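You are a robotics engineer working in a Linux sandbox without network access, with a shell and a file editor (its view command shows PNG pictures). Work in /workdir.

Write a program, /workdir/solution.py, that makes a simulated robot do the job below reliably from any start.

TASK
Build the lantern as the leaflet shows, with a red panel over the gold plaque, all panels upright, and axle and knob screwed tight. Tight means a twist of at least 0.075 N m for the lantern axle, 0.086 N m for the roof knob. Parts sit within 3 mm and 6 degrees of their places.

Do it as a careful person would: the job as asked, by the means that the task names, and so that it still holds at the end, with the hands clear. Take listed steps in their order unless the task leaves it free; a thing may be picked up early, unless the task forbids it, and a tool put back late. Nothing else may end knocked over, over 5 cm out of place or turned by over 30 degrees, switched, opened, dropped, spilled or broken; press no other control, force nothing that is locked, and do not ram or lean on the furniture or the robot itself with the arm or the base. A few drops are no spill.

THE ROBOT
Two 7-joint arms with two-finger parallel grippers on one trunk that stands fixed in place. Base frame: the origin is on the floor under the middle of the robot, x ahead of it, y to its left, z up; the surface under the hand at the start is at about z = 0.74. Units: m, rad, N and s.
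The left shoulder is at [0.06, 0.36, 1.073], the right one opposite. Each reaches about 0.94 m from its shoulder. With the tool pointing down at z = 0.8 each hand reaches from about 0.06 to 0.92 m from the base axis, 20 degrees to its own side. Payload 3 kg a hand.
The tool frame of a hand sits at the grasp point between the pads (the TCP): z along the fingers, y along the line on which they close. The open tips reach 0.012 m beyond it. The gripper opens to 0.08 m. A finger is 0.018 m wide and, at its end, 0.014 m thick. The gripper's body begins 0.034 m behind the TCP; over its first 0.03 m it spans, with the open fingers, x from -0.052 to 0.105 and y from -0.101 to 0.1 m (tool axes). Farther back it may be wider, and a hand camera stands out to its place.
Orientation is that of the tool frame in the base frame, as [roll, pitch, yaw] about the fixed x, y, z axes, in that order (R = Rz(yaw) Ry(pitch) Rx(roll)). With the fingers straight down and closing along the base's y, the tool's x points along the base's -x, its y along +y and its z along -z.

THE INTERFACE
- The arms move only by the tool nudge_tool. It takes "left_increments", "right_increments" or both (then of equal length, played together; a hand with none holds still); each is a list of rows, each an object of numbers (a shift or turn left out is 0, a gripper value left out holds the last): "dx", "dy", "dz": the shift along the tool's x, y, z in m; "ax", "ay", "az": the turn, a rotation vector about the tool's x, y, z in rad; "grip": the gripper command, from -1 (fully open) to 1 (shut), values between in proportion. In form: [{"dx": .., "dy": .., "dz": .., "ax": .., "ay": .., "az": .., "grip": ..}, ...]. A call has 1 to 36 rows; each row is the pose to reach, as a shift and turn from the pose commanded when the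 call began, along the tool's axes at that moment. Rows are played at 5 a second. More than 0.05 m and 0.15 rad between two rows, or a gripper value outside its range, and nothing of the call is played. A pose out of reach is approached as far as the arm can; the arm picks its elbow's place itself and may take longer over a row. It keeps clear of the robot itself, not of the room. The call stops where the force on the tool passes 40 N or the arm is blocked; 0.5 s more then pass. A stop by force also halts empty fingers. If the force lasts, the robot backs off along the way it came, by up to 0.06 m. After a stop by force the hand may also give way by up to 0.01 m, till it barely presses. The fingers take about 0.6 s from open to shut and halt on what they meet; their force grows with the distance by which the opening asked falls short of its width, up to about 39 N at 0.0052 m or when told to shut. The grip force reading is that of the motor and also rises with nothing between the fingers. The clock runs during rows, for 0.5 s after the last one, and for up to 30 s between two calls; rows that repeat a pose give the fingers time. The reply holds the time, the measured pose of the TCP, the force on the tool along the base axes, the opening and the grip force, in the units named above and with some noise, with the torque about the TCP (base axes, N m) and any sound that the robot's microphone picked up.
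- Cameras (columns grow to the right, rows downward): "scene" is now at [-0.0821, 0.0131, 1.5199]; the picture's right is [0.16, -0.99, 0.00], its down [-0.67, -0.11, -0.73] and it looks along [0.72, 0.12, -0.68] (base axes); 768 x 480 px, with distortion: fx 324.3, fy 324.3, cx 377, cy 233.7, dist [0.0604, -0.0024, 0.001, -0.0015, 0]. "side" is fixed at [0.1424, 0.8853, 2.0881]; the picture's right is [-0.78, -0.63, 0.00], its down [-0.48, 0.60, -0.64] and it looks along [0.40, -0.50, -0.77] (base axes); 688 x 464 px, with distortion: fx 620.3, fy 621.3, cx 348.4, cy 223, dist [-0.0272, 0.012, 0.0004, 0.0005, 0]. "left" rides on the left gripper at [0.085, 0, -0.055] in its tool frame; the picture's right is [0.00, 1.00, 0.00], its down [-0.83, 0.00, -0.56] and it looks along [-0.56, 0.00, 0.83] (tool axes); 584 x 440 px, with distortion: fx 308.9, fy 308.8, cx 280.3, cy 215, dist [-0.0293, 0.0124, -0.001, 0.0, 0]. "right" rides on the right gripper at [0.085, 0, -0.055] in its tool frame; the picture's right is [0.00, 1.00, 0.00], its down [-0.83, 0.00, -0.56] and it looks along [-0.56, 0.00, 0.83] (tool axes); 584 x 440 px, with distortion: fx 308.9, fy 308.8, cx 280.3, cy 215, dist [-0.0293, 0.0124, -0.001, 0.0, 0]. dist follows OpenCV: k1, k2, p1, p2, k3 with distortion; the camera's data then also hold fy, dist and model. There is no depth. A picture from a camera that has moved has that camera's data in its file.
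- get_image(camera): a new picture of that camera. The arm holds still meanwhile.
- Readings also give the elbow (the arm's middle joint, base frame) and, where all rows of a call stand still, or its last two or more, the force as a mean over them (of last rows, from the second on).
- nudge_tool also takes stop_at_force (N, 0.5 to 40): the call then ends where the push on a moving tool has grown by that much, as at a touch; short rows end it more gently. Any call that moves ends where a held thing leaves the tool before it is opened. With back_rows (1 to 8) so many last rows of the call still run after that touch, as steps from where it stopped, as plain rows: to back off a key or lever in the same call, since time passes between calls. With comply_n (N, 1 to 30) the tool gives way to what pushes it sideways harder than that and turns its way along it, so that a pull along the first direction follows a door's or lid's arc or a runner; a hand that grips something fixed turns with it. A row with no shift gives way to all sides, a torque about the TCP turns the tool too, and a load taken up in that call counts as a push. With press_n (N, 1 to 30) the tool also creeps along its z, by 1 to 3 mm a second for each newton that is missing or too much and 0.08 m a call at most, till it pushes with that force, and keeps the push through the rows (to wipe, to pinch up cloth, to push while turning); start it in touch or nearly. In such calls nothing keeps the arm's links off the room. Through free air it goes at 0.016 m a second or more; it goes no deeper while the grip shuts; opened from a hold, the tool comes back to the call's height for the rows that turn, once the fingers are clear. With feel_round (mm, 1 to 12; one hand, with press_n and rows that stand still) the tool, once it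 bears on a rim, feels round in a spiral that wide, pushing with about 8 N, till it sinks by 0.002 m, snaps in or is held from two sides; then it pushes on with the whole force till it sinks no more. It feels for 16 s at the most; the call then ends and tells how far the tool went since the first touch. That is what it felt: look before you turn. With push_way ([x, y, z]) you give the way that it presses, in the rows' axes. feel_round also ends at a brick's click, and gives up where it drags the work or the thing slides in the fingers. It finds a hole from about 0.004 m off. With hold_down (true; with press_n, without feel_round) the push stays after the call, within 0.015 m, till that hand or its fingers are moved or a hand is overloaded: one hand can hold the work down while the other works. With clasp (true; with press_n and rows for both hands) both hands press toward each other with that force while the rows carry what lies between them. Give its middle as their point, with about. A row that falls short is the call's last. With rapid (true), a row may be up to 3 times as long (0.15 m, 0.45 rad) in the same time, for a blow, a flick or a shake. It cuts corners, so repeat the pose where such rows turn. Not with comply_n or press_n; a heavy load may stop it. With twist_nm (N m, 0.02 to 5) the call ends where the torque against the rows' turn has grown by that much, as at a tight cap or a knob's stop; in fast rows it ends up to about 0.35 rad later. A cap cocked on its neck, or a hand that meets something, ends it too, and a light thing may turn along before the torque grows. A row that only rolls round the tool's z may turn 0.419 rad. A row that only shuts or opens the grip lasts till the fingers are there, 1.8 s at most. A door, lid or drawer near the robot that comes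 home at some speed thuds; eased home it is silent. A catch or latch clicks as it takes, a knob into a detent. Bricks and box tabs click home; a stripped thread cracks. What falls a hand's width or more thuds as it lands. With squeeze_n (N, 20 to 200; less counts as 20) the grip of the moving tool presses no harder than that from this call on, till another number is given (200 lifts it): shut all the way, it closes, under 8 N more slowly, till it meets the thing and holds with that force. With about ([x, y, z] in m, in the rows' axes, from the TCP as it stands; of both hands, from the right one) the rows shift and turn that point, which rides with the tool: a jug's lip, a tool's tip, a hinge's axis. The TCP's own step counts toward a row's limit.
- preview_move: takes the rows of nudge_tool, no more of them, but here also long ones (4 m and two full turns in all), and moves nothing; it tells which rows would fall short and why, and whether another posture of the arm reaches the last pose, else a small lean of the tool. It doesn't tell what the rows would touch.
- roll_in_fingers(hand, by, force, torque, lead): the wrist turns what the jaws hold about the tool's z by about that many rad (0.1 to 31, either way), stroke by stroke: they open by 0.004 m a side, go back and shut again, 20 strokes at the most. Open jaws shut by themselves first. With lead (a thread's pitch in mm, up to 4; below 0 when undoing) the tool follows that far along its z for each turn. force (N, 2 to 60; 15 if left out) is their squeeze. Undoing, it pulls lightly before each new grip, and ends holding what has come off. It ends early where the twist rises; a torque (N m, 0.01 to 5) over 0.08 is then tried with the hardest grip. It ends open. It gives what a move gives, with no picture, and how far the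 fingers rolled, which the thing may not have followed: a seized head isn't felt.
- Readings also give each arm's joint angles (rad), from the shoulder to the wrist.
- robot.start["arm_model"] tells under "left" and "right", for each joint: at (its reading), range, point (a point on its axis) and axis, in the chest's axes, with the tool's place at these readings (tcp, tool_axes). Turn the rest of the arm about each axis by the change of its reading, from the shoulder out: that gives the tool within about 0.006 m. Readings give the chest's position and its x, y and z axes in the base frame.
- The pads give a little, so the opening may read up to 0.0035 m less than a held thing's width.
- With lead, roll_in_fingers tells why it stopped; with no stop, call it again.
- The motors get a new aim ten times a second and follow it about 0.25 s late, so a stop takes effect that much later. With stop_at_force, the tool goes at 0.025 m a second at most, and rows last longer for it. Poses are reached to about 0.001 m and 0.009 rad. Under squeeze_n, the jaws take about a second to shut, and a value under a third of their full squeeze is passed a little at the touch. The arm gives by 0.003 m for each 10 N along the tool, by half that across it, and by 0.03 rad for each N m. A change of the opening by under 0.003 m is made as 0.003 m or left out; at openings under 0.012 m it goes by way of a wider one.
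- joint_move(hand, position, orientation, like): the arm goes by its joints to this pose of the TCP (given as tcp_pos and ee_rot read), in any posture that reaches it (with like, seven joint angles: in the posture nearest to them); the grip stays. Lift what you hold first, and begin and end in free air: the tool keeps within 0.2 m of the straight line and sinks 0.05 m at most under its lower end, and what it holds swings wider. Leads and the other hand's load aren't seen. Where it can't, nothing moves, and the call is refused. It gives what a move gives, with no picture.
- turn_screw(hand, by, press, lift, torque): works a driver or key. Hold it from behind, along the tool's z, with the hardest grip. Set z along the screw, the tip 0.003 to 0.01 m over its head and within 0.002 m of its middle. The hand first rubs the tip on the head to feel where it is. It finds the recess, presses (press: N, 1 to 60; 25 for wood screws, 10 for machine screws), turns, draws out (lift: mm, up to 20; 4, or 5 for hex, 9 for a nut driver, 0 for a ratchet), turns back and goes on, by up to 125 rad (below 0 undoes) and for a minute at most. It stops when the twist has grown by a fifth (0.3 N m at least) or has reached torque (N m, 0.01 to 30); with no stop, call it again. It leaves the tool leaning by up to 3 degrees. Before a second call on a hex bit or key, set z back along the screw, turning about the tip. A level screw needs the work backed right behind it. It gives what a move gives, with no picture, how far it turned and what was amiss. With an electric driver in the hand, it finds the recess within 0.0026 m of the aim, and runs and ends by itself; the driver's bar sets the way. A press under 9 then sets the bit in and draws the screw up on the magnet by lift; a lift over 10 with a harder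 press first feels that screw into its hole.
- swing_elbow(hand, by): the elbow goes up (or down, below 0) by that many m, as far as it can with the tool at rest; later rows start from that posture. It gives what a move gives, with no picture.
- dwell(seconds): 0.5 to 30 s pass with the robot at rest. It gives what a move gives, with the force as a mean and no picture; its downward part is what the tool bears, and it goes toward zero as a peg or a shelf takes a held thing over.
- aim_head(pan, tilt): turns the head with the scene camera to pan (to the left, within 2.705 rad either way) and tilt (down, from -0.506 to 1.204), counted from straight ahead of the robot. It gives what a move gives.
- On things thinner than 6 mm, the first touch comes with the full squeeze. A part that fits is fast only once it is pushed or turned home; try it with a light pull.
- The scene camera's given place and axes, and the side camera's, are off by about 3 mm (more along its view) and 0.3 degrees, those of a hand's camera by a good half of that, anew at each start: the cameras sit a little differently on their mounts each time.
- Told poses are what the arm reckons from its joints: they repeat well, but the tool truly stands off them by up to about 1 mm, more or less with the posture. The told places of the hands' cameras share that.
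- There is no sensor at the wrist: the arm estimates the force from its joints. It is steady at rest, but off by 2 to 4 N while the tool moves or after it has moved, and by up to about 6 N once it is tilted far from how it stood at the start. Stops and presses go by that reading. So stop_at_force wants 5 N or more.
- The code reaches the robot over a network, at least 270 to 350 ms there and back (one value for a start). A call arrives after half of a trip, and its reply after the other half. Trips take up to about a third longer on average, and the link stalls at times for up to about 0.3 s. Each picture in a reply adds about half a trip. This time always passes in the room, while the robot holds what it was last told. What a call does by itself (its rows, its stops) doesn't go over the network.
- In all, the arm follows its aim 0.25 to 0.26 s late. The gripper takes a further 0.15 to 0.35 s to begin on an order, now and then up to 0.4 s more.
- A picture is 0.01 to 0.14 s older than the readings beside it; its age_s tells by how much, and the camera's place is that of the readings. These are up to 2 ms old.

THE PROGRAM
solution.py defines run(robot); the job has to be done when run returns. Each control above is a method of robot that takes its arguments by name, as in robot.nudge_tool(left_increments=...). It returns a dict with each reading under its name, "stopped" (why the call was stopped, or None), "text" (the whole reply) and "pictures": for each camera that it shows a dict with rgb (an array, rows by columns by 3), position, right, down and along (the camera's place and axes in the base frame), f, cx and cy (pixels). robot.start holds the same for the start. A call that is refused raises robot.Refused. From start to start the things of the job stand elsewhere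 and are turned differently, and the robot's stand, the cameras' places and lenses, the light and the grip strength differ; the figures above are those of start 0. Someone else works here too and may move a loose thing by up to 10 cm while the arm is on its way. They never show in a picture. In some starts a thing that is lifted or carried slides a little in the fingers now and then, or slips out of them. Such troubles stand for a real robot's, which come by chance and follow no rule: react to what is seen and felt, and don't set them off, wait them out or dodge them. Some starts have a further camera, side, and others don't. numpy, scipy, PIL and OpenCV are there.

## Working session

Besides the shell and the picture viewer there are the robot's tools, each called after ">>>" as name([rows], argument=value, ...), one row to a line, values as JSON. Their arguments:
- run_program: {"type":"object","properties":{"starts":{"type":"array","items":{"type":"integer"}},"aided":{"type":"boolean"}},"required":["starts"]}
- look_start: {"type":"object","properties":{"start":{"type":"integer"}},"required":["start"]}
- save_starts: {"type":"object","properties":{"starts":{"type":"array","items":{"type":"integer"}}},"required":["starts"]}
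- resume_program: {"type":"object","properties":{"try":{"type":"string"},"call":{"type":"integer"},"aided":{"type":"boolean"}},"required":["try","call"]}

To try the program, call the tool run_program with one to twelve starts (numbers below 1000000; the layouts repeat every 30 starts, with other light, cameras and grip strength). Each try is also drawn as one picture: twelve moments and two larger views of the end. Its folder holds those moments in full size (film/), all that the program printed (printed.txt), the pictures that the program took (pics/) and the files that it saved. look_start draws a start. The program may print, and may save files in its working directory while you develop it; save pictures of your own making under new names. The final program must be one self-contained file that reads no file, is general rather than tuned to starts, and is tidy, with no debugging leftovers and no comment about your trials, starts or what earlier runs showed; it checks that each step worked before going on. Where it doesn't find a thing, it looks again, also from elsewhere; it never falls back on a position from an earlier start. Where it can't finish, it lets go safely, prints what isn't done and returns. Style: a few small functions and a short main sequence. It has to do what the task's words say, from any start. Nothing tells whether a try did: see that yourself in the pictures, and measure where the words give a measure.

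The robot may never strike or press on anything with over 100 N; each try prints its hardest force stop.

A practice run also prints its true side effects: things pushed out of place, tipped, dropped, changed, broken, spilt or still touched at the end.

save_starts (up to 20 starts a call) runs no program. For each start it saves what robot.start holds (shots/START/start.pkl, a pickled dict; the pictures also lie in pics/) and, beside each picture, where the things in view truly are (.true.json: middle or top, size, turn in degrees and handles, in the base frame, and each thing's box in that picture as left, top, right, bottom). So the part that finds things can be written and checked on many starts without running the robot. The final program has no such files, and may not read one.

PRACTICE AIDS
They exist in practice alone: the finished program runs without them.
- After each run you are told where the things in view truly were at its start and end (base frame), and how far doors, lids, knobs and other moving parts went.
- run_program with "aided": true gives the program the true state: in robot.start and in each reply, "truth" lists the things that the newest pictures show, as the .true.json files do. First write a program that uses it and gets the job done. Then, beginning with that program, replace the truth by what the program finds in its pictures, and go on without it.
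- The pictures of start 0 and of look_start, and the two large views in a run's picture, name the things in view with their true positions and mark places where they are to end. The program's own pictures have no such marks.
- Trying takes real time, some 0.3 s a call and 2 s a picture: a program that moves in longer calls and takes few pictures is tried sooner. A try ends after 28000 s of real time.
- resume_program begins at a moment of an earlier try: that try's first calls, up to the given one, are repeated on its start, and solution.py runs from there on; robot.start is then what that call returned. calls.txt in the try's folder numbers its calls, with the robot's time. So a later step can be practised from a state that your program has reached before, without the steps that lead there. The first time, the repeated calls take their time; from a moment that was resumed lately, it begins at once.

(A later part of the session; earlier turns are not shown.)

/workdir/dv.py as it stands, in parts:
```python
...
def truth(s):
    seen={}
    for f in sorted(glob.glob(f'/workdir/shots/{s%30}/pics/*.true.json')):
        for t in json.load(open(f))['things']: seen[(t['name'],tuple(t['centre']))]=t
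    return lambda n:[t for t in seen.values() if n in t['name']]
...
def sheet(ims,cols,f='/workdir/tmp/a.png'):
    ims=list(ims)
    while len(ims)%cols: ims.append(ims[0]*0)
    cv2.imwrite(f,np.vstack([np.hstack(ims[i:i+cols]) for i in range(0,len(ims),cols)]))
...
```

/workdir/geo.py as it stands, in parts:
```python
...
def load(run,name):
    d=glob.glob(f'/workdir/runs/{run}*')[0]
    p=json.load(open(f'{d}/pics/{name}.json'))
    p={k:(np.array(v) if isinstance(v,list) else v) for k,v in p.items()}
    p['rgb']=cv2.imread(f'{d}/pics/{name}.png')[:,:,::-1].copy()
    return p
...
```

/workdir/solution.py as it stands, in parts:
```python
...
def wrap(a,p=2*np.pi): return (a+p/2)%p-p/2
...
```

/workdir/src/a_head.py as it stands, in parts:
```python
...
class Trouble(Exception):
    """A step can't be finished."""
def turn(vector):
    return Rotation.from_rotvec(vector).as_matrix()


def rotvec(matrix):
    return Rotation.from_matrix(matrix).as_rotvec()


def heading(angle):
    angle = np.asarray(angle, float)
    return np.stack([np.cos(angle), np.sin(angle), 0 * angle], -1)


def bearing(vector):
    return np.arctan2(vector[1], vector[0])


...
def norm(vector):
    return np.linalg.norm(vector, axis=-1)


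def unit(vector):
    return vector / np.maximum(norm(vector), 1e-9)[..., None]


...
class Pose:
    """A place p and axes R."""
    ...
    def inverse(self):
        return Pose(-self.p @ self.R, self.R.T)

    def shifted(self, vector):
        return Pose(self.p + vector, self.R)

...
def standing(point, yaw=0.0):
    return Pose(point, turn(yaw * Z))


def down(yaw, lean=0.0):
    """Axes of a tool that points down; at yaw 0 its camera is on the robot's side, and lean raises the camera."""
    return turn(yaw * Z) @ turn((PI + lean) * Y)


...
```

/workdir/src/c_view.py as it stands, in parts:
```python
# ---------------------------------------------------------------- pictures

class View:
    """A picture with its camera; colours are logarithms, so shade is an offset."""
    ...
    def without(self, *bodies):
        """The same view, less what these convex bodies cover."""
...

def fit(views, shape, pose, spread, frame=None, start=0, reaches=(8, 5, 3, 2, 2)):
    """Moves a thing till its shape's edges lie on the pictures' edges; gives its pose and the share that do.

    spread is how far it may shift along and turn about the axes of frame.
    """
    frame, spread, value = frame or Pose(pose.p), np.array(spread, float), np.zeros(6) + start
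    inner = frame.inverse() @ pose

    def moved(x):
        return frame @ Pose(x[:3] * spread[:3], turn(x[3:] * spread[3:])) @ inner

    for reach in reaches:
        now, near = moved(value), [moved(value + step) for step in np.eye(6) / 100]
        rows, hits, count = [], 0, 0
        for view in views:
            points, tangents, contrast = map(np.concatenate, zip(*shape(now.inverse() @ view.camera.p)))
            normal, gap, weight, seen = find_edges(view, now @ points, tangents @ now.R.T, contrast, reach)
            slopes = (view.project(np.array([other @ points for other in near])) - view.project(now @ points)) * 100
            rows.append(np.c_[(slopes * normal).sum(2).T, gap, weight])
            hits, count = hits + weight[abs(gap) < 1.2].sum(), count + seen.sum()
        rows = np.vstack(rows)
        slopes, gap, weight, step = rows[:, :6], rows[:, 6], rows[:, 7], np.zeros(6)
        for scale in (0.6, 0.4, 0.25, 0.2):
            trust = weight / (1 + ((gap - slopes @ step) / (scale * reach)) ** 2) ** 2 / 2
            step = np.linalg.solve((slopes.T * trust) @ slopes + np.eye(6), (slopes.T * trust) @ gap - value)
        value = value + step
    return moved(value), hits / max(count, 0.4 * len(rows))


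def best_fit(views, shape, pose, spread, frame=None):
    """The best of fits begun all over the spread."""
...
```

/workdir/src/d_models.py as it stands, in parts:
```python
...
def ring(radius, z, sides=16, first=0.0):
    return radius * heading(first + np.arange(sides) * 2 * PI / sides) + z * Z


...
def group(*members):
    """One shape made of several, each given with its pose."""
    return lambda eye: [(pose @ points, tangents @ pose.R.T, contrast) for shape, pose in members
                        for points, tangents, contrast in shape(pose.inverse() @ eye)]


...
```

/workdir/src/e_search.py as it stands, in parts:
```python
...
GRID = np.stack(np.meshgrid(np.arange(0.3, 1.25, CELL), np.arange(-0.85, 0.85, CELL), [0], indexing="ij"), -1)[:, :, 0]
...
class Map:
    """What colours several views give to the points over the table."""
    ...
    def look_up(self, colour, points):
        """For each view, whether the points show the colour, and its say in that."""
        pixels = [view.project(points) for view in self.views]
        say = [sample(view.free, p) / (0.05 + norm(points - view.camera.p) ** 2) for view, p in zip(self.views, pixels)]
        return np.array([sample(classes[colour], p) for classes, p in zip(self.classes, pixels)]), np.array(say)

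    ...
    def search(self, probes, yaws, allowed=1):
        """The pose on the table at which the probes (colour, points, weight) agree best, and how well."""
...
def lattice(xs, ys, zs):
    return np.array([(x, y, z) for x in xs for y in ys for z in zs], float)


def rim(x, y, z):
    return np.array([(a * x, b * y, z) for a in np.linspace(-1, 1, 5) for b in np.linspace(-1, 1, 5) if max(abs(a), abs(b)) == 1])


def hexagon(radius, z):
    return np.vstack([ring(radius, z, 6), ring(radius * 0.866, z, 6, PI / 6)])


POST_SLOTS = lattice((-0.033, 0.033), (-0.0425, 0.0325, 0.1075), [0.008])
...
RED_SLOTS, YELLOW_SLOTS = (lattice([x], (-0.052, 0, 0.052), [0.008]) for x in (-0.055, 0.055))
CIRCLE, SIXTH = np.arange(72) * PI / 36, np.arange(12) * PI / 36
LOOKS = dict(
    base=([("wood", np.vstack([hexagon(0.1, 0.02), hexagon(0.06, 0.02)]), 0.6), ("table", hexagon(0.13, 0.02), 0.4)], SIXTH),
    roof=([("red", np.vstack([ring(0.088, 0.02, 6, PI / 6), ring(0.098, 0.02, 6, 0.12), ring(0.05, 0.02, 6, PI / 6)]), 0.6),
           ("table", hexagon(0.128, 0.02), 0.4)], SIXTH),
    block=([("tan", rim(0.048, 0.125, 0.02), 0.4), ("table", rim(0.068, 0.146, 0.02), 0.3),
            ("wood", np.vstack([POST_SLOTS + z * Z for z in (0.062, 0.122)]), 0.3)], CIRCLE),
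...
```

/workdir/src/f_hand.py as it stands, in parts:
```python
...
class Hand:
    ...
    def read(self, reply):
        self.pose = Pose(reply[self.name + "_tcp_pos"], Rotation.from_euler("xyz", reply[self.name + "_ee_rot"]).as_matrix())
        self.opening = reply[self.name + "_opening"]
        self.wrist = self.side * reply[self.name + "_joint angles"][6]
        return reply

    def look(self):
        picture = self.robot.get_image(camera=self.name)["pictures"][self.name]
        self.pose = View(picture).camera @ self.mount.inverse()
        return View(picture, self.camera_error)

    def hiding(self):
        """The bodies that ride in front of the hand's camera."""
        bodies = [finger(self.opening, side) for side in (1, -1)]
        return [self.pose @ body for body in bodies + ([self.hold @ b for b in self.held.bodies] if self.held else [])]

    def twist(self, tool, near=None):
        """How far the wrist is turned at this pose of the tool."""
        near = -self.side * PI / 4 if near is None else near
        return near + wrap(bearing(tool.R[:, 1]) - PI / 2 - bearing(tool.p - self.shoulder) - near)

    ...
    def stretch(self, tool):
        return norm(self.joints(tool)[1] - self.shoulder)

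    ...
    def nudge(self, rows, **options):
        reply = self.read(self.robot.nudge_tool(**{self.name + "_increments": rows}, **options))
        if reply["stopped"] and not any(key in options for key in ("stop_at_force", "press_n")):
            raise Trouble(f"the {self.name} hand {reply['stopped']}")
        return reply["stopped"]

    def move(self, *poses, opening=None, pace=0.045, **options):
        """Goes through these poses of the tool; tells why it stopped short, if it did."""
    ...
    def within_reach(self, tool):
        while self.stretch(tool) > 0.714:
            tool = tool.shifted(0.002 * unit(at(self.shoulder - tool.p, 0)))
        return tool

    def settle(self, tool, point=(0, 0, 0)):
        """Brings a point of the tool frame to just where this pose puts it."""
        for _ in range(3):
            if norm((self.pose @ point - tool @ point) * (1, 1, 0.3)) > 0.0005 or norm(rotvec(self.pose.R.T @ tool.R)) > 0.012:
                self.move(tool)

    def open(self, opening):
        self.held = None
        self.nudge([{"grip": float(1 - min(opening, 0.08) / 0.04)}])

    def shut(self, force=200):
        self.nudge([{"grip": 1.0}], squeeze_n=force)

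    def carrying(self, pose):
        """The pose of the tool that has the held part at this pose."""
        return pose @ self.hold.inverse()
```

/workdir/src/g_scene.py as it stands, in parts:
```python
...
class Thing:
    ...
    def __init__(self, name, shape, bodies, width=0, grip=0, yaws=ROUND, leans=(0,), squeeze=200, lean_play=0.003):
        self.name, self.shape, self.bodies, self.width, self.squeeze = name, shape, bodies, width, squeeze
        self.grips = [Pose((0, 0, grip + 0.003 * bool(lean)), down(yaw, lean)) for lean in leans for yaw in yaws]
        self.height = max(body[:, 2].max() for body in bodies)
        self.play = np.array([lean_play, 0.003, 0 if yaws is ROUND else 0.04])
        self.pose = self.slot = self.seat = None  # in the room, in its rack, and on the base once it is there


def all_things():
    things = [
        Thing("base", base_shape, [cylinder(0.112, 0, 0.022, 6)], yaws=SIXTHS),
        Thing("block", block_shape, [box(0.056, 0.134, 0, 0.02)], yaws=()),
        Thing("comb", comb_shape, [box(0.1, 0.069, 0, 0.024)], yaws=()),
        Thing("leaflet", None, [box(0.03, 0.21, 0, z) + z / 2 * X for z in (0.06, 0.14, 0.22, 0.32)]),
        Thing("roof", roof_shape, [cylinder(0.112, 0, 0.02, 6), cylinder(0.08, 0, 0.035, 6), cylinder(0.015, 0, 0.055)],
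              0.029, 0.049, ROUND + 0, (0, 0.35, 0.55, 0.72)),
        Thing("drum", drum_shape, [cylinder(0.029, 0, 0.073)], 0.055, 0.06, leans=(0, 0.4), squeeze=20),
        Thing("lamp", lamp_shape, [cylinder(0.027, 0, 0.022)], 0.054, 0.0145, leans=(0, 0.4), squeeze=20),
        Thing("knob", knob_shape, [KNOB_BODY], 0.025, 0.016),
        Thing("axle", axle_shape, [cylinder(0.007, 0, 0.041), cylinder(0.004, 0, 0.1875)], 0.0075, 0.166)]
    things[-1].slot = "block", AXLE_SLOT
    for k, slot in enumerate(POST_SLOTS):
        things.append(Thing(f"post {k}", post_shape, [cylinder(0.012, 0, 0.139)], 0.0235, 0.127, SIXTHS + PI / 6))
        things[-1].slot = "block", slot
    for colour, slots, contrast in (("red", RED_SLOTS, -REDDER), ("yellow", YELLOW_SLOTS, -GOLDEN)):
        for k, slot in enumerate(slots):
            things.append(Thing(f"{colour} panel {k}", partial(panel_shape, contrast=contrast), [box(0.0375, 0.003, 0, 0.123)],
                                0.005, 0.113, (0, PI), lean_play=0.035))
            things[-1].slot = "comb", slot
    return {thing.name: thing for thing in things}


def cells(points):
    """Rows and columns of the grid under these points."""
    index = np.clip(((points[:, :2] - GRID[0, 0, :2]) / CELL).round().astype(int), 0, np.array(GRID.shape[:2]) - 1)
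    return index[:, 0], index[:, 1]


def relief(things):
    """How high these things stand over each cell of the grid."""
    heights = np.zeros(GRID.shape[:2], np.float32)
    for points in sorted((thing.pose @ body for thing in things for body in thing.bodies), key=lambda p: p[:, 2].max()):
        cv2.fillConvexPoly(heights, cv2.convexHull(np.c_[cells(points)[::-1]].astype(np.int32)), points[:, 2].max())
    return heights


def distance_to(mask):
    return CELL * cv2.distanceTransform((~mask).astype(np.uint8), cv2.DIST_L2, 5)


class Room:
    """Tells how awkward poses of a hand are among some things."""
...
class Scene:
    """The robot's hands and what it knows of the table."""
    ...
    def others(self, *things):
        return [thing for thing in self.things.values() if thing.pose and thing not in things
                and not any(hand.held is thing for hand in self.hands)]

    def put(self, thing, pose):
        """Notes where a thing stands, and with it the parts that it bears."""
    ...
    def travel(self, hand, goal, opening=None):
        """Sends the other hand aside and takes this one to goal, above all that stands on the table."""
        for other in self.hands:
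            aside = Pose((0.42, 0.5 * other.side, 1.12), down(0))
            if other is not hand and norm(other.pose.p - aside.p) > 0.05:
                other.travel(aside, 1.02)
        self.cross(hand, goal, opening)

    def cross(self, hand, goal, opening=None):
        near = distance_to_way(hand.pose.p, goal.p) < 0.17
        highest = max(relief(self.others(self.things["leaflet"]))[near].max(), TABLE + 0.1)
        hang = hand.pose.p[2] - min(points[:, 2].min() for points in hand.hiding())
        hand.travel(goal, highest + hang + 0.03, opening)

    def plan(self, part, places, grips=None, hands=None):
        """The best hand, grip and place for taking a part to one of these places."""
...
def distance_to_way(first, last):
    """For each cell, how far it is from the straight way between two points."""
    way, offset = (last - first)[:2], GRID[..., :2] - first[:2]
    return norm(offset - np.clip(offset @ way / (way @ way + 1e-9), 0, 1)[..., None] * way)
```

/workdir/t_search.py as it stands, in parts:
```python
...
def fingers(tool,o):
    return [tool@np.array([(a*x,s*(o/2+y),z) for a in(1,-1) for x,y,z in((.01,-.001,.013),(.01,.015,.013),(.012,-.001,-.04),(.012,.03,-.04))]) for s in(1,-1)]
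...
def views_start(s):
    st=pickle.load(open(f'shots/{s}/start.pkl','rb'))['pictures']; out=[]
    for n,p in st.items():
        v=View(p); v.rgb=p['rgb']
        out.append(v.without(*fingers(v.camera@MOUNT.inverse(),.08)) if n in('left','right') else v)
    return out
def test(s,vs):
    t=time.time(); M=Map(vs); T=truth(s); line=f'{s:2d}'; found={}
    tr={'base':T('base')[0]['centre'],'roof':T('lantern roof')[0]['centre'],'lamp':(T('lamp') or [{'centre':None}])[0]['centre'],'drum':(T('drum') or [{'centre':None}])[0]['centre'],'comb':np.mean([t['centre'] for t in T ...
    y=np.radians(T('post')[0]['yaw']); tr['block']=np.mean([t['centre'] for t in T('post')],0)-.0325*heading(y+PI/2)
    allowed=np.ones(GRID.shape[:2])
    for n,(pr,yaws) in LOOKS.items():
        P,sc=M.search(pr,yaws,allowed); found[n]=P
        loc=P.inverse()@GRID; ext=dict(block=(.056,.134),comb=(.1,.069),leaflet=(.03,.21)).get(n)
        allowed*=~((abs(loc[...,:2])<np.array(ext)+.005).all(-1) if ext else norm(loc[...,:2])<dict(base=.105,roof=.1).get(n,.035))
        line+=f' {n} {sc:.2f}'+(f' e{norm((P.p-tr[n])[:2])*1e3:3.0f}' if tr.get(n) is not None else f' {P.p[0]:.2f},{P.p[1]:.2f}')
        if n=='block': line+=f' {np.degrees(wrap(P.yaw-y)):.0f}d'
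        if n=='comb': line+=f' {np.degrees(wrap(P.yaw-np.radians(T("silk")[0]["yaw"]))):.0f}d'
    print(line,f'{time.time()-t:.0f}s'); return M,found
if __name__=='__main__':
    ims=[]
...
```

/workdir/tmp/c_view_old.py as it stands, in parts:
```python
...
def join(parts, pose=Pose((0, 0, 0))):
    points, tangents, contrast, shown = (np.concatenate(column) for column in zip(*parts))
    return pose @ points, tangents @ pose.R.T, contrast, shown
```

```bash
cd /workdir; python - <<'E'
s=open('src/g_scene.py').read()
s=s.replace("self.play = np.array([lean_play, 0.003, 0 if yaws is ROUND else 0.04])","self.play = lean_play, 0.003, 0.05")
s=s.replace("0.029, 0.049, ROUND + 0, (0, 0.35, 0.55, 0.72))","0.029, 0.049, leans=(0, 0.35, 0.55, 0.72))")
s=s.replace(", yaws=SIXTHS),",'),').replace(", yaws=()),",'),')
open('src/g_scene.py','w').write(s)
s=open('src/c_view.py').read()
s=s.replace("reaches=(8, 5, 3, 2, 2)):","reaches=(12, 8, 5, 3, 2, 2)):")
open('src/c_view.py','w').write(s)
s=open('src/e_search.py').read()
i=s.index('LOOKS = dict(')
s=s[:i]+'''LOOKS = dict(  # probes, the yaws to try, the least agreement
    base=([("wood", np.vstack([hexagon(0.1, 0.02), hexagon(0.06, 0.02)]), 0.6), ("table", hexagon(0.13, 0.02), 0.4)], SIXTH, 0.7),
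    roof=([("red", np.vstack([ring(0.088, 0.02, 6, PI / 6), ring(0.098, 0.02, 6, 0.12), ring(0.05, 0.02, 6, PI / 6)]), 0.6),
           ("table", hexagon(0.128, 0.02), 0.4)], SIXTH, 0.6),
    block=([("tan", rim(0.048, 0.125, 0.02), 0.4), ("table", rim(0.068, 0.146, 0.02), 0.3),
            ("wood", np.vstack([POST_SLOTS + z * Z for z in (0.062, 0.122)]), 0.3)], CIRCLE, 0.5),
    comb=([("tan", rim(0.094, 0.062, 0.02), 0.2), ("table", rim(0.115, 0.085, 0.02), 0.3),
           ("red", lattice((-0.085, -0.055, -0.025), RED_SLOTS[:, 1], (0.07, 0.125)), 0.25),
           ("gold", lattice((0.085, 0.055, 0.025), RED_SLOTS[:, 1], (0.07, 0.125)), 0.25)], CIRCLE, 0.4),
    drum=([("teal", ring(0.022, 0.035, 8), 0.4), ("gold", ring(0.017, 0.07, 12), 0.3), ("teal", ring(0.02, 0.07, 12), 0.3)], [0], 0.35),
    leaflet=([("white", np.vstack([lattice([z / 2], np.linspace(-0.2, 0.2, 9), [z]) for z in (0.02, 0.125)]), 0.4),
              ("table", lattice([-0.02], np.linspace(-0.2, 0.2, 9), [0]), 0.3),
              ("table", lattice((0.02, 0.05), (-0.25, 0.25), [0]), 0.3)], np.arange(-8, 9) * PI / 36, 0.5),
    lamp=([("white", ring(0.019, 0.02, 12), 0.6), ("table", ring(0.042, 0.02, 12), 0.4)], [0], 0.68),
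    knob=([("gold", ring(0.005, 0.02, 6), 0.6), ("table", ring(0.028, 0.02, 12), 0.4)], [0], 0.6))


'''
open('src/e_search.py','w').write(s)
E
cat > src/h_look.py <<'E'
# ---------------------------------------------------------------- looking

LYING = turn(PI / 2 * Y)


def fit_standing(views, thing, pose, reach):
    """Fits a thing that rests on something, within about reach of this pose."""
    return best_fit(views, thing.shape, pose, (reach, reach, 0.0008, *thing.play), standing(pose.p, pose.yaw))


def fit_knob(views, knob, middle):
    """The knob, standing or lying any way round this point."""
    poses = [standing(at(middle, TABLE))] + [Pose(at(middle - 0.014 * heading(a), TABLE + 0.0122), turn(a * Z) @ LYING) for a in ROUND]
    tries = [fit(views, knob.shape, pose, (0.004, 0.004, 0.0005, 0, 0, 0.15), Pose(at(middle, TABLE))) for pose in poses]
    return max(tries, key=lambda result: result[1])


def find(scene, chart, thing, allowed):
    """Searches the chart for a thing and notes its place."""
    probes, yaws, least = LOOKS[thing.name]
    pose, score = chart.search(probes, yaws, allowed)
    close = [view for view in chart.views if view.camera.p[2] < 1.35]
    tries = [(pose, 0)] if score > least else []
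    if thing.name == "knob":
        tries = [fit_knob(close, thing, pose.p) for pose, _ in tries]
    elif thing.shape:
        tries = [fit_standing(close, thing, pose, 0.005) for pose, _ in tries]
        if thing.pose and (again := fit_standing(close, thing, thing.pose, 0.003))[1] > 0.45:
            tries.append((again[0], again[1] + 0.1))
    if tries:
        pose = max(tries, key=lambda result: result[1])[0]
        if thing is scene.base and thing.pose:
            pose = standing(pose.p, thing.pose.yaw + wrap(pose.yaw - thing.pose.yaw, PI / 3))
        scene.put(thing, pose)
    return bool(tries)


def find_plaque(scene, chart):
    """Turns the base's frame so that the plaque lies between its sockets 0 and 1."""
    spots = lattice((0.098, 0.1), np.linspace(-0.018, 0.018, 7), (0.013, 0.018))
    gold = [chart.share("gold", (scene.base.pose @ standing((0, 0, 0), a + PI / 6) @ spots)[None]).mean() for a in SIXTHS]
    if max(gold) > 0.35 + sorted(gold)[-2]:
        scene.put(scene.base, scene.base.pose @ standing((0, 0, 0), SIXTHS[np.argmax(gold)]))
        scene.plaque_known = True


def find_table(scene, chart):
    shows, say = chart.look_up("table", GRID + TABLE * Z)
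    scene.bare = (shows * (say > 0)).max(0) > 0.5
    wide = distance_to(~scene.bare) > 0.02
    _, patches, sizes, _ = cv2.connectedComponentsWithStats(wide.astype(np.uint8))
    large = np.isin(patches, 1 + np.flatnonzero(sizes[1:, cv2.CC_STAT_AREA] > 400)) & (GRID[..., 0] > 0.4)
    top = cv2.fillConvexPoly(np.zeros(wide.shape, np.uint8), cv2.convexHull(cv2.findNonZero(large.astype(np.uint8))), 1)
    scene.table_edge = distance_to(top == 0) + 0.02 * top


def still_needed(scene, thing):
    if thing.width:
        return not thing.seat and not any(hand.held is thing for hand in scene.hands)
    if thing is scene.base:
        return not any(part.seat for part in scene.things.values())
    return any(part.slot and part.slot[0] == thing.name for part in scene.things.values())


def survey(scene):
    """Finds all that stands on the table; for what it misses it looks again from elsewhere."""
    views = []
    for left, right in (((0.66, 0.28), (0.66, -0.2)), ((0.62, 0.5), (0.72, -0.02)), ((0.72, 0.06), (0.62, -0.48))):
        moves = list(zip(scene.hands, (left, right)))
        for hand, spot in sorted(moves, key=lambda move: -abs(move[1][1]) + abs(move[0].pose.p[1])):
            scene.cross(hand, Pose((*spot, 1.12), down(0, 0.35)), None if hand.held else 0.08)
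        views += [hand.look().without(*hand.hiding()) for hand in scene.hands]
        chart = Map(views + [View(scene.robot.get_image(camera="scene")["pictures"]["scene"])])
        find_table(scene, chart)
        missing, found = [], []
        for thing in map(scene.things.get, LOOKS):
            allowed = (scene.table_edge > 0) & (relief(found) == 0)
            if not thing.seat and not any(hand.held is thing for hand in scene.hands):
                if not find(scene, chart, thing, allowed) and still_needed(scene, thing):
                    missing.append(thing.name)
            found += [thing] if thing.pose and thing.name not in missing else []
        if "base" not in missing:
            find_plaque(scene, chart)
        if not missing and scene.plaque_known:
            return
    raise Trouble("can't find the " + " or the ".join(missing or ["plaque"]))


def clear_view(scene, hand, thing, view):
    """The view, less the hand and the tall things that stand before this one."""
    def distance(other):
        return norm(other.pose @ (0, 0, other.height / 2) - view.camera.p)
    before = [other for other in scene.others(thing) if other.width and other.height > 0.05 and distance(other) < distance(thing)]
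    return view.without(*hand.hiding(), *[other.pose @ body for other in before for body in other.bodies])


def see(scene, hand, part, reach):
    pose, share = fit_standing([clear_view(scene, hand, part, hand.look())], part, part.pose, reach)
    if share < 0.3:
        raise Trouble(f"the {part.name} isn't seen where it was")
    part.pose = pose


def see_held(hand, view):
    """Finds how the held part sits in the fingers now."""
    part, pose = hand.held, hand.pose @ hand.hold
    near = best_fit([view], part.shape, pose, (0.001, 0.0004, 0.0015, 0.004, 0.015, 0.02), hand.pose)
    far = best_fit([view], part.shape, pose, (0.005, 0.0004, 0.007, 0.004, 0.1, 0.02), hand.pose)
    pose, share = far if far[1] > near[1] + 0.04 else near
    if share < 0.3 or abs(hand.opening - part.width) > 0.005:
        raise Trouble(f"the {part.name} isn't seen in the fingers")
    hand.hold = hand.pose.inverse() @ pose


def see_lantern(scene, hand, view, marks, point):
    """Finds the base by these marks; its pose is noted so that this point of it comes out right."""
    base = scene.base
    pose, share = best_fit([view.without(*hand.hiding())], marks, base.pose, (0.003, 0.003, 0.001, 0.002, 0.002, 0.025))
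    if share < 0.25:
        raise Trouble("the lantern isn't seen where it was")
    scene.put(base, standing(pose @ point - turn(pose.yaw * Z) @ point, pose.yaw))


def look_over(scene, thing, height):
    """A picture from above a thing, by the hand that gets there best."""
    room, point = Room(scene.others()), at(thing.pose.p, TABLE + height)
    poses = [(hand, Pose(point - 0.03 * heading(yaw + PI), down(yaw, 0.4))) for hand in scene.hands for yaw in ROUND]
    hand, pose = min(poses, key=lambda option: room.cost(*option, 0.08))
    if room.cost(hand, pose, 0.08) == np.inf:
        raise Trouble(f"no hand gets over the {thing.name}")
    scene.travel(hand, pose, 0.08)
    return hand.look().without(*hand.hiding())


E
cat > src/i_handle.py <<'E'
# ---------------------------------------------------------------- handling

def take(scene, part, hand, grip):
    """Grips a part; it is seen from above and again between the fingers."""
    rise = (part.pose @ np.vstack(part.bodies))[:, 2].max() + 0.045 - (part.pose @ grip).p[2]
    scene.travel(hand, (part.pose @ grip).shifted(rise * Z), part.width + 0.018)
    see(scene, hand, part, 0.004)
    if hand.move((part.pose @ grip).shifted((rise - 0.015) * Z), part.pose @ grip, stop_at_force=8):
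        raise Trouble(f"the fingers met something on their way to the {part.name}")
    see(scene, hand, part, 0.002)
    hand.settle(part.pose @ grip)
    hand.shut(part.squeeze)
    if abs(hand.opening - part.width) > 0.004:
        raise Trouble(f"the fingers missed the {part.name}")
    hand.held, hand.hold = part, grip.inverse()


def let_go(scene, hand, rise=0.06):
    part = hand.held
    scene.put(part, hand.pose @ hand.hold)
    hand.open(part.width + 0.016)
    hand.move(hand.within_reach(hand.pose.shifted(rise * Z)))


def set_down(scene, hand, place):
    scene.travel(hand, hand.carrying(place.shifted(0.02 * Z)))
    see_held(hand, hand.look())
    hand.move(hand.carrying(place.shifted(0.012 * Z)), hand.carrying(place.shifted(-0.001 * Z)), stop_at_force=6)
    let_go(scene, hand)


def free_spots(scene, part, allowed=True):
    """A few bare spots of the table with room around them, the handiest first."""
    gap = distance_to((relief(scene.others(part)) > 0))
    reach = np.min([norm(GRID[..., :2] - hand.shoulder[:2]) for hand in scene.hands], 0)
    cost = norm(GRID[..., :2] - part.pose.p[:2]) + 5 * (0.11 - gap).clip(0) + 3 * (reach - 0.66).clip(0)
    cost[~(allowed & (gap > 0.045) & (scene.table_edge > 0.055) & (distance_to(~scene.bare) > 0.03) & (reach < 0.77))] = np.inf
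    spots = []
    while len(spots) < 4 and cost.min() < np.inf:
        spots.append(GRID.reshape(-1, 3)[cost.argmin()] + TABLE * Z)
        cost[norm(GRID[..., :2] - spots[-1][:2]) < 0.08] = np.inf
    return spots


def is_lying(part):
    return part.pose.R[2, 2] < 0.7


def top_grips(part):
    """Grips from straight above, on a part that stands or on the lying knob."""
    return [Pose((-0.002, 0, 0.013), down(yaw, lean)) for yaw, lean in ((PI, PI / 2), (0, -PI / 2))] if is_lying(part) else part.grips


def shift(scene, part, places):
    hand, grip, place = scene.plan(part, places, top_grips(part))
    take(scene, part, hand, grip)
    set_down(scene, hand, place)


def same_way_up(part, spots):
    return [Pose(at(spot, part.pose.p[2]), turn(a * Z) @ part.pose.R) for spot in spots for a in ROUND[::2]]


def line_up(scene, hand, seat, entry, hover, marks):
    """Brings the held part over its seat on the base, to just above entry, where it meets the lantern."""
    def at_height(z):
        return hand.carrying(scene.base.pose @ Pose(at(seat.p, z), seat.R))
    scene.travel(hand, at_height(entry + hover))
    for _ in range(3):
        view = hand.look()
        see_held(hand, view)
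        if marks:
            see_lantern(scene, hand, view, marks, at(seat.p, entry))
        if norm((at_height(entry + hover).p - hand.pose.p)[:2]) < 0.003:
            break
        hand.move(at_height(entry + hover))
    hand.settle(at_height(entry + 0.004), hand.hold.p)


def lower(scene, hand, depth, slack=0.002):
    """Lowers the held part till its foot is this high over the table; where it catches, it feels for the way in."""
    def left_to_go():
        return (hand.pose @ hand.hold).p[2] - scene.base.pose.p[2] - depth
    for _ in range(4):
        hand.move(hand.pose.shifted(-(left_to_go() + 0.001) * Z), stop_at_force=8)
        if left_to_go() < slack:
            return
        hand.nudge([{}], press_n=10, feel_round=4, push_way=(-Z @ hand.pose.R).tolist())
        if left_to_go() < slack:
            return
    raise Trouble(f"the {hand.held.name} doesn't go in")


def release(scene, hand, seat, rise=0.06):
    """Lets the held part go and notes it as part of the lantern."""
    part = hand.held
    let_go(scene, hand, rise)
    part.slot, part.seat, part.pose = None, seat, scene.base.pose @ seat


def height_over_seat(scene, hand, part, view=None):
    """How far above its seat a part is seen; None if it isn't seen."""
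    view = clear_view(scene, hand, part, view or hand.look())
    seat = scene.base.pose @ part.seat
    tries = [best_fit([view], part.shape, seat.shifted(z * Z), (0.0007, 0.0007, 0.003, 0.004, 0.004, 0.02)) for z in (0, 0.007, 0.014)]
    pose, share = max(tries, key=lambda result: result[1])
    part.pose = pose if share > 0.25 else seat
    return pose.p[2] - seat.p[2] if share > 0.25 else None


def check_seated(scene, hand, part):
    height = height_over_seat(scene, hand, part)
    if height is None or abs(height) > 0.003:
        raise Trouble(f"the {part.name} isn't seen in its place")


def screw(scene, hand, part, seat, torque):
    """Rolls the held part, which rests on its thread, down till it is tight."""
    release(scene, hand, seat, 0)
    tight = 0
    for _ in range(9):
        height = height_over_seat(scene, hand, part)
        if height is None:
            raise Trouble(f"the {part.name} isn't seen on its thread")
        if tight >= 2 and height < 0.0025:
            return hand.move(hand.pose.shifted(0.06 * Z))
        yaw = bearing(part.pose.p - hand.shoulder) - hand.side * PI / 4
        hand.travel(Pose(part.pose @ part.grips[0].p, down(yaw)), 0)
        try:
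            reply = scene.robot.roll_in_fingers(hand=hand.name, by=2 if tight else 16, force=60, torque=torque, lead=1.5)
        except scene.robot.Refused:
            reply = scene.robot.dwell(seconds=1)
        tight = tight + 1 if "twist" in (hand.read(reply)["stopped"] or "") else 0
    raise Trouble(f"the {part.name} doesn't get tight")


E
cat > src/j_steps.py <<'E'
# ---------------------------------------------------------------- the steps

AXLE_TOP = 0.2095  # over the table, as are the heights below


def on_axis(z, yaws=ROUND):
    return [standing((0, 0, z), yaw) for yaw in yaws]


def take_for(scene, part, seats):
    """Takes a part so that it can be put on one of these seats; gives the hand and that seat."""
    hand, grip, place = scene.plan(part, [scene.base.pose @ seat for seat in seats])
    take(scene, part, hand, grip)
    return hand, scene.base.pose.inverse() @ place


def working_spot(scene):
    """Where the base should stand for both hands to reach all round it, with a clear way there."""
    here = scene.base.pose.p
    reach = np.max([norm(GRID[..., :2] - hand.shoulder[:2]) for hand in scene.hands], 0)
    if reach[cells(here[None])] < 0.695:
        return here
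    gap = distance_to(relief([thing for thing in scene.others(scene.base) if thing.name in ("block", "comb", "roof")]) > 0)
    spots = GRID.reshape(-1, 3)
    narrowest = np.min([gap[cells(here + part * (spots - here))] for part in np.linspace(0.15, 1, 12)], 0).reshape(gap.shape)
    cost = (norm(GRID[..., :2] - here[:2]) + 8 * (reach - 0.675).clip(0) + 6 * (0.135 - gap).clip(0)
            + 40 * (0.115 - narrowest).clip(0) + 40 * (0.1 - scene.table_edge).clip(0))
    return at(spots[cost.argmin()], TABLE)


def slide_base(scene, goal):
    """Draws the base over the table with the shut fingertips on its top."""
    base, room = scene.base, Room(scene.others(scene.base))
    way = at(goal - base.pose.p, 0)
    first = base.pose.p + 0.05 * unit(way) + 0.022 * Z

    def tips_at(point, yaw, lean):
        return Pose(point + (0.012 * np.cos(lean) + 0.009 * np.sin(lean)) * Z, down(yaw, lean))

    def cost(hand, yaw, lean):
        poses = [tips_at(first + part * way, yaw, lean) for part in (0, 0.5, 1)]
        return sum(room.cost(hand, pose, 0) for pose in poses) + 3 * abs(hand.twist(poses[0]) - hand.twist(poses[2]))
    hand, yaw, lean = min(((hand, yaw, lean) for hand in scene.hands for yaw in ROUND for lean in (0, 0.3, 0.55)), key=lambda x: cost(*x))
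    if cost(hand, yaw, lean) == np.inf:
        raise Trouble("no hand gets at the base")
    touch = tips_at(first, yaw, lean)
    scene.travel(hand, touch.shifted(0.015 * Z), 0)
    if not hand.move(touch.shifted(-0.006 * Z), stop_at_force=6):
        raise Trouble("the fingers missed the base")
    pressed = Pose(at(touch.p, hand.pose.p[2] - 0.004), touch.R)
    hand.move(pressed, pressed.shifted(way), touch.shifted(way + 0.004 * Z), touch.shifted(way + 0.03 * Z), pace=0.014)
    scene.put(base, base.pose.shifted(way))


def bring_base_near(scene):
    for _ in range(3):
        here, goal = scene.base.pose.p, working_spot(scene)
        if norm((goal - here)[:2]) < 0.015:
            return
        off_way = distance_to_way(here, goal)
        for part in map(scene.things.get, ("drum", "lamp", "knob")):
            if off_way[cells(part.pose.p[None])] < 0.155:
                if part.name == "knob":
                    part.pose, _ = fit_knob([look_over(scene, part, 0.085)], part, part.pose @ (0, 0, 0.014))
                shift(scene, part, same_way_up(part, free_spots(scene, part, off_way > 0.19)))
        slide_base(scene, goal)
        survey(scene)


def fit_axle(scene):
    axle = scene.things["axle"]
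    hand, seat = take_for(scene, axle, on_axis(0.022))
    line_up(scene, hand, seat, 0.038, 0.012, base_shape)
    lower(scene, hand, 0.024, 0.004)
    screw(scene, hand, axle, seat, 0.125)


def thread_on(scene, name, z, hover):
    """Threads a part on the axle as far as the gripper can go, and lets it slide home."""
    part = scene.things[name]
    low = AXLE_TOP - 0.026 - part.grips[0].p[2]
    hand, seat = take_for(scene, part, on_axis(low))
    line_up(scene, hand, seat, AXLE_TOP, hover, group((base_shape, Pose((0, 0, 0))), (partial(tip_shape, low=0.06), Pose(0.022 * Z))))
    lower(scene, hand, low, 0.004)
    release(scene, hand, standing((0, 0, z)), 0.07)
    check_seated(scene, hand, part)


def next_of(scene, kind):
    """Of the parts of this kind that are left, the one nearest to the robot."""
    return min((part for part in scene.things.values() if part.name.startswith(kind) and not part.seat), key=lambda part: part.pose.p[0])


def set_post(scene, socket):
    post, angle = next_of(scene, "post"), SIXTHS[socket]
    hand, seat = take_for(scene, post, [standing(at(SOCKET * heading(angle), 0.01), angle + a) for a in SIXTHS[::2]])
    line_up(scene, hand, seat, 0.022, 0.012, base_shape)
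    lower(scene, hand, 0.01)
    release(scene, hand, seat)
    check_seated(scene, hand, post)


def set_panel(scene, colour, side):
    panel, angle = next_of(scene, colour), SIXTHS[side] + PI / 6
    middle, low = SOCKET * 0.866 * heading(angle), AXLE_TOP - 0.027 - 0.113
    hand, seat = take_for(scene, panel, [standing(at(middle, low), angle + a) for a in (PI / 2, -PI / 2)])
    posts = [(post_shape, part.seat) for part in scene.things.values() if "post" in part.name and norm((part.seat.p - middle)[:2]) < 0.05]
    line_up(scene, hand, seat, 0.149, 0.02, group((base_shape, Pose((0, 0, 0))), *posts))
    lower(scene, hand, low, 0.004)
    release(scene, hand, Pose(at(middle, 0.023), seat.R), 0.04)
    check_seated(scene, hand, panel)


def lantern_top(scene):
    posts = [(post_shape, part.seat) for part in scene.things.values() if "post" in part.name]
    return group((partial(tip_shape, low=0.12), Pose(0.022 * Z)), *posts)


def put_roof(scene):
    roof = scene.things["roof"]
    hand, grip, place = scene.plan(roof, [scene.base.pose @ seat for seat in on_axis(0.1395, SIXTHS)])
    seat = scene.base.pose.inverse() @ place
    scene.travel(hand, (place @ grip).shifted(0.06 * Z), 0.05)
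    see_lantern(scene, hand, hand.look(), lantern_top(scene), AXLE_TOP * Z)
    take(scene, roof, hand, grip)
    line_up(scene, hand, seat, AXLE_TOP, 0.015, None)
    lower(scene, hand, 0.1395)
    release(scene, hand, seat, 0.09)
    check_seated(scene, hand, roof)


def stand_up(scene, knob):
    """Turns the lying knob nearly upright, in a grip that leans one way at first and the other way after."""
    grips = [Pose((-0.004, 0, 0.013), down(yaw, lean)) for yaw, lean in ((PI, 1.03), (0, -0.73))]
    spots = free_spots(scene, knob)
    places = [standing(spot + 0.0025 * Z, yaw) @ Pose((0, 0, 0), turn(0.19 * Y)) for spot in spots for yaw in ROUND[::2]]
    try:
        hand, grip, place = scene.plan(knob, places, grips)
    except Trouble:
        room = Room(scene.others(knob))
        handy = sorted(same_way_up(knob, spots), key=lambda pose: min(room.cost(hand, pose @ grips[0], 0.043) for hand in scene.hands))
        return shift(scene, knob, handy[:6])
    take(scene, knob, hand, grip)
    set_down(scene, hand, place)


def screw_knob(scene):
    knob, roof = scene.things["knob"], scene.things["roof"]
    for _ in range(5):
        knob.pose, share = fit_knob([look_over(scene, knob, 0.085)], knob, knob.pose @ (0, 0, 0.014))
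        if share < 0.4:
            raise Trouble("the knob isn't seen where it was")
        if not is_lying(knob):
            break
        stand_up(scene, knob)
    else:
        raise Trouble("the knob doesn't stand up")
    hand, seat = take_for(scene, knob, on_axis(0.1945))
    line_up(scene, hand, seat, AXLE_TOP, 0.025, group((roof_shape, roof.seat), (partial(tip_shape, low=0.174), Pose(0.022 * Z))))
    lower(scene, hand, AXLE_TOP - 0.003, 0.004)
    screw(scene, hand, knob, seat, 0.2)


E
cat > src/k_main.py <<'E'
# ---------------------------------------------------------------- the job

def clear_hands(scene):
    for hand in scene.hands:
        scene.cross(hand, Pose((0.42, 0.5 * hand.side, 1.12), down(0)))


def attempt(scene, step):
    for tries_left in (2, 1, 0):
        try:
            return step(scene)
        except Trouble as trouble:
            print("trouble:", trouble)
            if not tries_left or any(hand.held for hand in scene.hands):
                raise
            for hand in scene.hands:
                if hand.pose.p[2] < 1.0:
                    hand.open(hand.opening + 0.01)
            survey(scene)


def run(robot):
    scene = Scene(robot)
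    steps = [("finding the parts", survey), ("bringing the base within reach", bring_base_near), ("axle", fit_axle),
             ("lamp", partial(thread_on, name="lamp", z=0.022, hover=0.04)),
             ("drum", partial(thread_on, name="drum", z=0.063, hover=0.03))]
    steps += [(f"post {k + 1}", partial(set_post, socket=k)) for k in range(6)]
    steps += [(f"{colour} panel on side {k + 1}", partial(set_panel, colour=colour, side=k))
              for colour, sides in (("red", (0, 2, 4)), ("yellow", (1, 3, 5))) for k in sides]
    steps += [("roof", put_roof), ("knob", screw_knob)]
    while steps:
        try:
            attempt(scene, steps[0][1])
        except (Trouble, robot.Refused) as trouble:
            print(f"Stopped: {trouble}. Not done:", ", ".join(name for name, _ in steps))
            break
        print("done:", steps.pop(0)[0])
    clear_hands(scene)
E
cat > build.py <<'E'
import glob,sys
s=''.join(open(f).read() for f in sorted(glob.glob('/workdir/src/[a-y]_*.py')))
if 'dev' in sys.argv: s+='\n\n'+open('/workdir/src/z_dev.py').read()
open('/workdir/solution.py','w').write(s); compile(s,'s','exec'); print(len(s.split('\n')),'lines')
E
cat > src/z_dev.py <<'E'
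# dev logging (written to log.txt, never part of the final build)
import sys, time, pickle, traceback, builtins
np.set_printoptions(precision=4, suppress=True, linewidth=200)
_log = open('log.txt', 'w'); _n = [0, 0.0]; _truth = {}
def L(*a): builtins.print(f'[{_n[0]} {_n[1]:.0f}s]', *a, file=_log, flush=True)
def print(*a):
    L('PRINT', *a)
    if not str(a[0]).startswith('done'): builtins.print(f'[{_n[0]} {_n[1]:.0f}s]', *a)
class Spy:
    def __init__(s, r): s.r = r; s.start = r.start; s.Refused = r.Refused
    def __getattr__(s, k):
        def f(**kw):
            _n[0] += 1
            try: rep = getattr(s.r, k)(**kw)
            except s.Refused as e: L(k, 'REFUSED', e); raise
            _n[1] = rep.get('time', _n[1])
            for t in rep.get('truth', []) or []: _truth[(t['name'], _n[0], tuple(t['centre']))] = t
            if k == 'get_image': L('pic', kw['camera']); return rep
            h = kw.get('hand') or ('left' if 'left_increments' in kw else 'right')
            rows = kw.get(h + '_increments', [])
            o = {a: b for a, b in kw.items() if 'increments' not in a and a not in ('hand', 'push_way')}
            ex = [l[:110] for l in rep['text'].split('\n') if l and not l.startswith(('left_', 'right_', 'time', 'chest', 'head', 'stopped')) and 'joints allow' not in l and 'stops so far' not in l]
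            L(k[:5], h[0], len(rows), o or '', rep[h + '_tcp_pos'], 'F', rep[h + '_ft_force'], 'o', rep[h + '_opening'], (rep['stopped'] or '')[:120], *ex)
            return rep
        return f
def _wrapfit(name):
    f = globals()[name]
    def g(views, shape, pose, *a, **k):
        r = f(views, shape, pose, *a, **k)
        if name == 'best_fit':
            nm = getattr(shape, '__name__', None) or getattr(getattr(shape, 'func', None), '__name__', '')
            L('  fit', sys._getframe(1).f_code.co_name, nm, r[0].p, 'd', ((r[0].p - pose.p) * 1e3).round(1), (rotvec(r[0].R @ pose.R.T) * 1e3).round(), f'share {r[1]:.2f}')
        else: L('  knob', r[0].p, r[0].R[:, 2].round(2), f'share {r[1]:.2f}')
        return r
    globals()[name] = g
_wrapfit('best_fit'); _wrapfit('fit_knob')
_search = Map.search
def _s(self, probes, yaws, allowed=1):
    r = _search(self, probes, yaws, allowed); L('  search', [k for k, v in LOOKS.items() if v[0] is probes], r[0].p, f'yaw {r[0].yaw:.2f} score {r[1]:.2f}'); return r
Map.search = _s
_plan = Scene.plan
def _p(self, part, places, *a, **k):
    t = time.time(); h, g, p = _plan(self, part, places, *a, **k); room = Room(self.others(part)); w = part.width + .018
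    L('  plan', part.name, h.name, 'twists %.2f %.2f' % (h.twist(part.pose @ g), h.twist(p @ g)), 'stretch %.3f %.3f' % (h.stretch(part.pose @ g), h.stretch(p @ g)), 'cost %.1f %.1f' % (room.cost(h, part.pose @ g, w), room.cost(h, p @ g, w)), 'lean %.2f' % np.arccos(-(part.pose @ g).R[2, 2].clip(-1, 1)), p.p, f'{time.time() - t:.1f}s')
    return h, g, p
Scene.plan = _p
_attempt = attempt
def attempt(scene, step):
    try: pickle.dump(({k: (t.pose and (t.pose.p, t.pose.R), t.slot, t.seat and (t.seat.p, t.seat.R)) for k, t in scene.things.items()}, [h.camera_error for h in scene.hands]), open(f'state_{_n[0]:04d}.pkl', 'wb'))
    except Exception as e: L('no state', e)
    return _attempt(scene, step)
_run = run
def run(robot):
    try: _run(Spy(robot))
    except Exception: L(traceback.format_exc()); raise
    finally: builtins.print('end at call', _n[0], 'time', _n[1])
E
python build.py dev
```

```text
1208 lines
```

```bash
cd /workdir; cat > t_plan.py <<'E'
exec(open('t_search.py').read().split("if __name__")[0])
class Fake:
    def __init__(s,n): s.start=pickle.load(open(f'shots/{n}/start.pkl','rb'))
def setup(n):
    sc=Scene(Fake(n)); ch=Map(views_start(n)); find_table(sc,ch); T=truth(n); th=sc.things
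    tp=lambda t:standing(at(t['centre'],TABLE),np.radians(t['yaw']))
    b=tp(T('base')[0]); sc.put(sc.base,Pose(b@(0,.004,0),b.R)); th['roof'].pose=tp(T('lantern roof')[0])
    y=np.radians(T('post')[0]['yaw']); sc.put(th['block'],standing(at(np.mean([t['centre'] for t in T('post')],0)-.0325*heading(y+PI/2),TABLE),y))
    sc.put(th['comb'],standing(at(np.mean([t['centre'] for t in T('silk')],0),TABLE),np.radians(T('silk')[0]['yaw'])))
    for k in('drum','leaflet','lamp','knob'):
        allowed=(sc.table_edge>0)&(relief(sc.others())==0)
        if k in('drum','lamp') and T(k): th[k].pose=tp(T(k)[0]); continue
        P,score=ch.search(*LOOKS[k][:2],allowed); th[k].pose=P
        if score<LOOKS[k][2]: print(n,'weak',k,round(score,2),P.p)
    th['knob'].pose=Pose(th['knob'].pose.p+.0122*Z,turn(n*Z)@LYING)
    return sc
def P(sc,part,places,grips=None):
    try: h,g,p=sc.plan(part,places,grips)
    except Trouble: return f' {part.name}:FAIL',None
    r=Room(sc.others(part)); w=part.width+.018; c=max(r.cost(h,part.pose@g,w),r.cost(h,p@g,w)); lean=np.arccos(-(part.pose@g).R[2,2].clip(-1,1))
    return (f' {part.name}:{h.name[0]}{c:.0f}'+(f'/{lean:.1f}' if lean>.05 else '') if c>LIM or lean>.05 else ''),p
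LIM=4
ims=[]
for n in (map(int,sys.argv[1:]) if sys.argv[1:] else range(30)):
    t=time.time(); sc=setup(n); th=sc.things; here=sc.base.pose.p; goal=working_spot(sc); line=f'{n} move {norm((goal-here)[:2]):.2f} reach {max(norm((goal-h.shoulder)[:2]) for h in sc.hands):.3f}'
    def pic():
        im=np.dstack([(sc.table_edge>0)*90+sc.bare*60]*3).astype(np.uint8); h=relief(sc.others()); im[h>0]=np.c_[(h[h>0]-.74)*1200,255-(h[h>0]-.74)*1200,0*h[h>0]+80].clip(0,255); return im
    im0=pic()
    if norm((goal-here)[:2])>.015:
        off=distance_to_way(here,goal)
        for k in('drum','lamp','knob'):
            part=th[k]
            if off[cells(part.pose.p[None])]<.155:
                l,p=P(sc,part,same_way_up(part,free_spots(sc,part,off>.19)),top_grips(part)); line+=' park '+k[0]+l
                if p: part.pose=p
        sc.put(sc.base,Pose(goal,sc.base.pose.R))
    im=pic(); im[im0[...,2]==80]//=2; im[(im0[...,2]==80)]+=np.uint8([0,0,120]); ims.append(cv2.putText(im[20:200,30:-30][::-1,::-1].copy(),str(n),(3,18),0,.6,(255,255,255),2))
    def do(part,seats,final=None):
        global line
        l,p=P(sc,part,[sc.base.pose@s for s in seats]); line+=l; seat=sc.base.pose.inverse()@p if p else seats[0]
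        part.slot=None; part.seat=Pose(at(seat.p,final),seat.R) if final else seat; part.pose=sc.base.pose@part.seat
    do(th['axle'],on_axis(.022))
    for k,z in(('lamp',.022),('drum',.063)): do(th[k],on_axis(AXLE_TOP-.026-th[k].grips[0].p[2]),z)
    for a in SIXTHS: do(next_of(sc,'post'),[standing(at(SOCKET*heading(a),.01),a+b) for b in SIXTHS[::2]])
    for c,ks in(('red',(0,2,4)),('yellow',(1,3,5))):
        for k in ks:
            a=SIXTHS[k]+PI/6; do(next_of(sc,c),[standing(at(SOCKET*.866*heading(a),AXLE_TOP-.14),a+b) for b in(PI/2,-PI/2)],.023)
    do(th['roof'],on_axis(.1395,SIXTHS))
    knob=th['knob']; spots=free_spots(sc,knob); grips=[Pose((-0.004, 0, 0.013), down(yaw, lean)) for yaw, lean in ((PI, 1.03), (0, -0.73))]
    l,p=P(sc,knob,[standing(spot+0.0025*Z,yaw)@Pose((0,0,0),turn(0.19*Y)) for spot in spots for yaw in ROUND[::2]],grips); line+=l
    knob.pose=standing(spots[0]); do(knob,on_axis(.1945))
    print(line.replace(' panel ',''),f'{time.time()-t:.0f}s',flush=True)
sheet(ims,5)
E
python t_plan.py 0 4 19 2>&1 | tail
```

```text
/workdir/src/g_scene.py:77: RuntimeWarning: invalid value encountered in scalar power
  + 0.25 * abs(hand.twist(tool)) + 2 * (1 + tool.R[2, 2]) ** 0.5 + 4 * max(-hand.side * tool.p[1], 0))
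0 move 0.24 reach 0.697 park d park k roof:l4/0.7 knob:l2/0.8 2s
4 move 0.00 reach 0.690 knob:l5/0.8 1s
19 move 0.22 reach 0.687 park d park l roof:l4/0.7 knob:FAIL 1s
```

```bash
cd /workdir; sed -i 's/2 \* (1 + tool.R\[2, 2\]) \*\* 0.5/1.5 * norm(tool.R[:2, 2])/' src/g_scene.py; python t_plan.py 2>&1 | tail -40
```

```text
0 move 0.24 reach 0.697 park d park k roof:l4/0.7 knob:l2/0.8 2s
1 move 0.09 reach 0.674 park d roof:l2/0.6 knob:FAIL knob:l5 1s
2 move 0.13 reach 0.674 park d park k roof:l2/0.3 knob:r4/0.8 1s
3 move 0.15 reach 0.675 park l knob:l3/0.5 2s
4 move 0.00 reach 0.690 knob:l5/0.8 1s
5 move 0.23 reach 0.675 park d park k roof:l2/0.3 knob:FAIL 1s
6 move 0.22 reach 0.674 park d park l park k roof:l2/0.3 knob:r1/0.8 2s
7 move 0.13 reach 0.674 park l knob:FAIL 2s
8 move 0.23 reach 0.675 park d park l knob:l2/0.5 2s
9 move 0.19 reach 0.674 park d park l park k knob:FAIL 2s
10 move 0.16 reach 0.674 park d park l roof:l2/0.3 knob:l1/0.5 2s
11 move 0.21 reach 0.674 park d park l roof:l1/0.3 knob:r2/0.5 2s
12 move 0.17 reach 0.674 park d park k roof:l2/0.7 knob:FAIL 2s
13 move 0.19 reach 0.674 park d lamp:l2/0.4 roof:l2/0.3 knob:FAIL 1s
14 move 0.24 reach 0.674 park d park l park k knob:l1/0.5 2s
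15 move 0.13 reach 0.675 park l roof:l2/0.5 knob:FAIL 1s
16 move 0.14 reach 0.674 park d park l roof:l2/0.7 knob:r1/0.5 2s
17 move 0.14 reach 0.675 park d park l park k roof:l2/0.3 knob:l1/0.5 2s
18 move 0.20 reach 0.674 park d park l roof:l2/0.5 knob:FAIL 2s
19 move 0.22 reach 0.687 park d park l roof:l4/0.7 knob:FAIL 1s
20 move 0.18 reach 0.674 park l park k knob:FAIL knob:FAIL 1s
21 move 0.05 reach 0.674 park l park k roof:l2/0.5 knob:l1/0.5 1s
22 move 0.26 reach 0.674 park d park l park k roof:l2/0.5 knob:r1/0.5 2s
23 move 0.12 reach 0.674 park d park l park k roof:l2/0.6 knob:FAIL 2s
24 move 0.11 reach 0.675 park l knob:r2/0.8 1s
25 move 0.12 reach 0.674 park l drum:r2/0.4 knob:FAIL 1s
26 move 0.20 reach 0.675 park d park l park k roof:l2/0.4 knob:r1/0.8 2s
27 move 0.24 reach 0.673 park d park l roof:l1/0.3 knob:l2/0.5 2s
28 move 0.14 reach 0.674 park d park k roof:l2/0.3 knob:l1/0.5 1s
29 move 0.16 reach 0.675 park d park k roof:l2/0.3 knob:r1/0.5 2s
```

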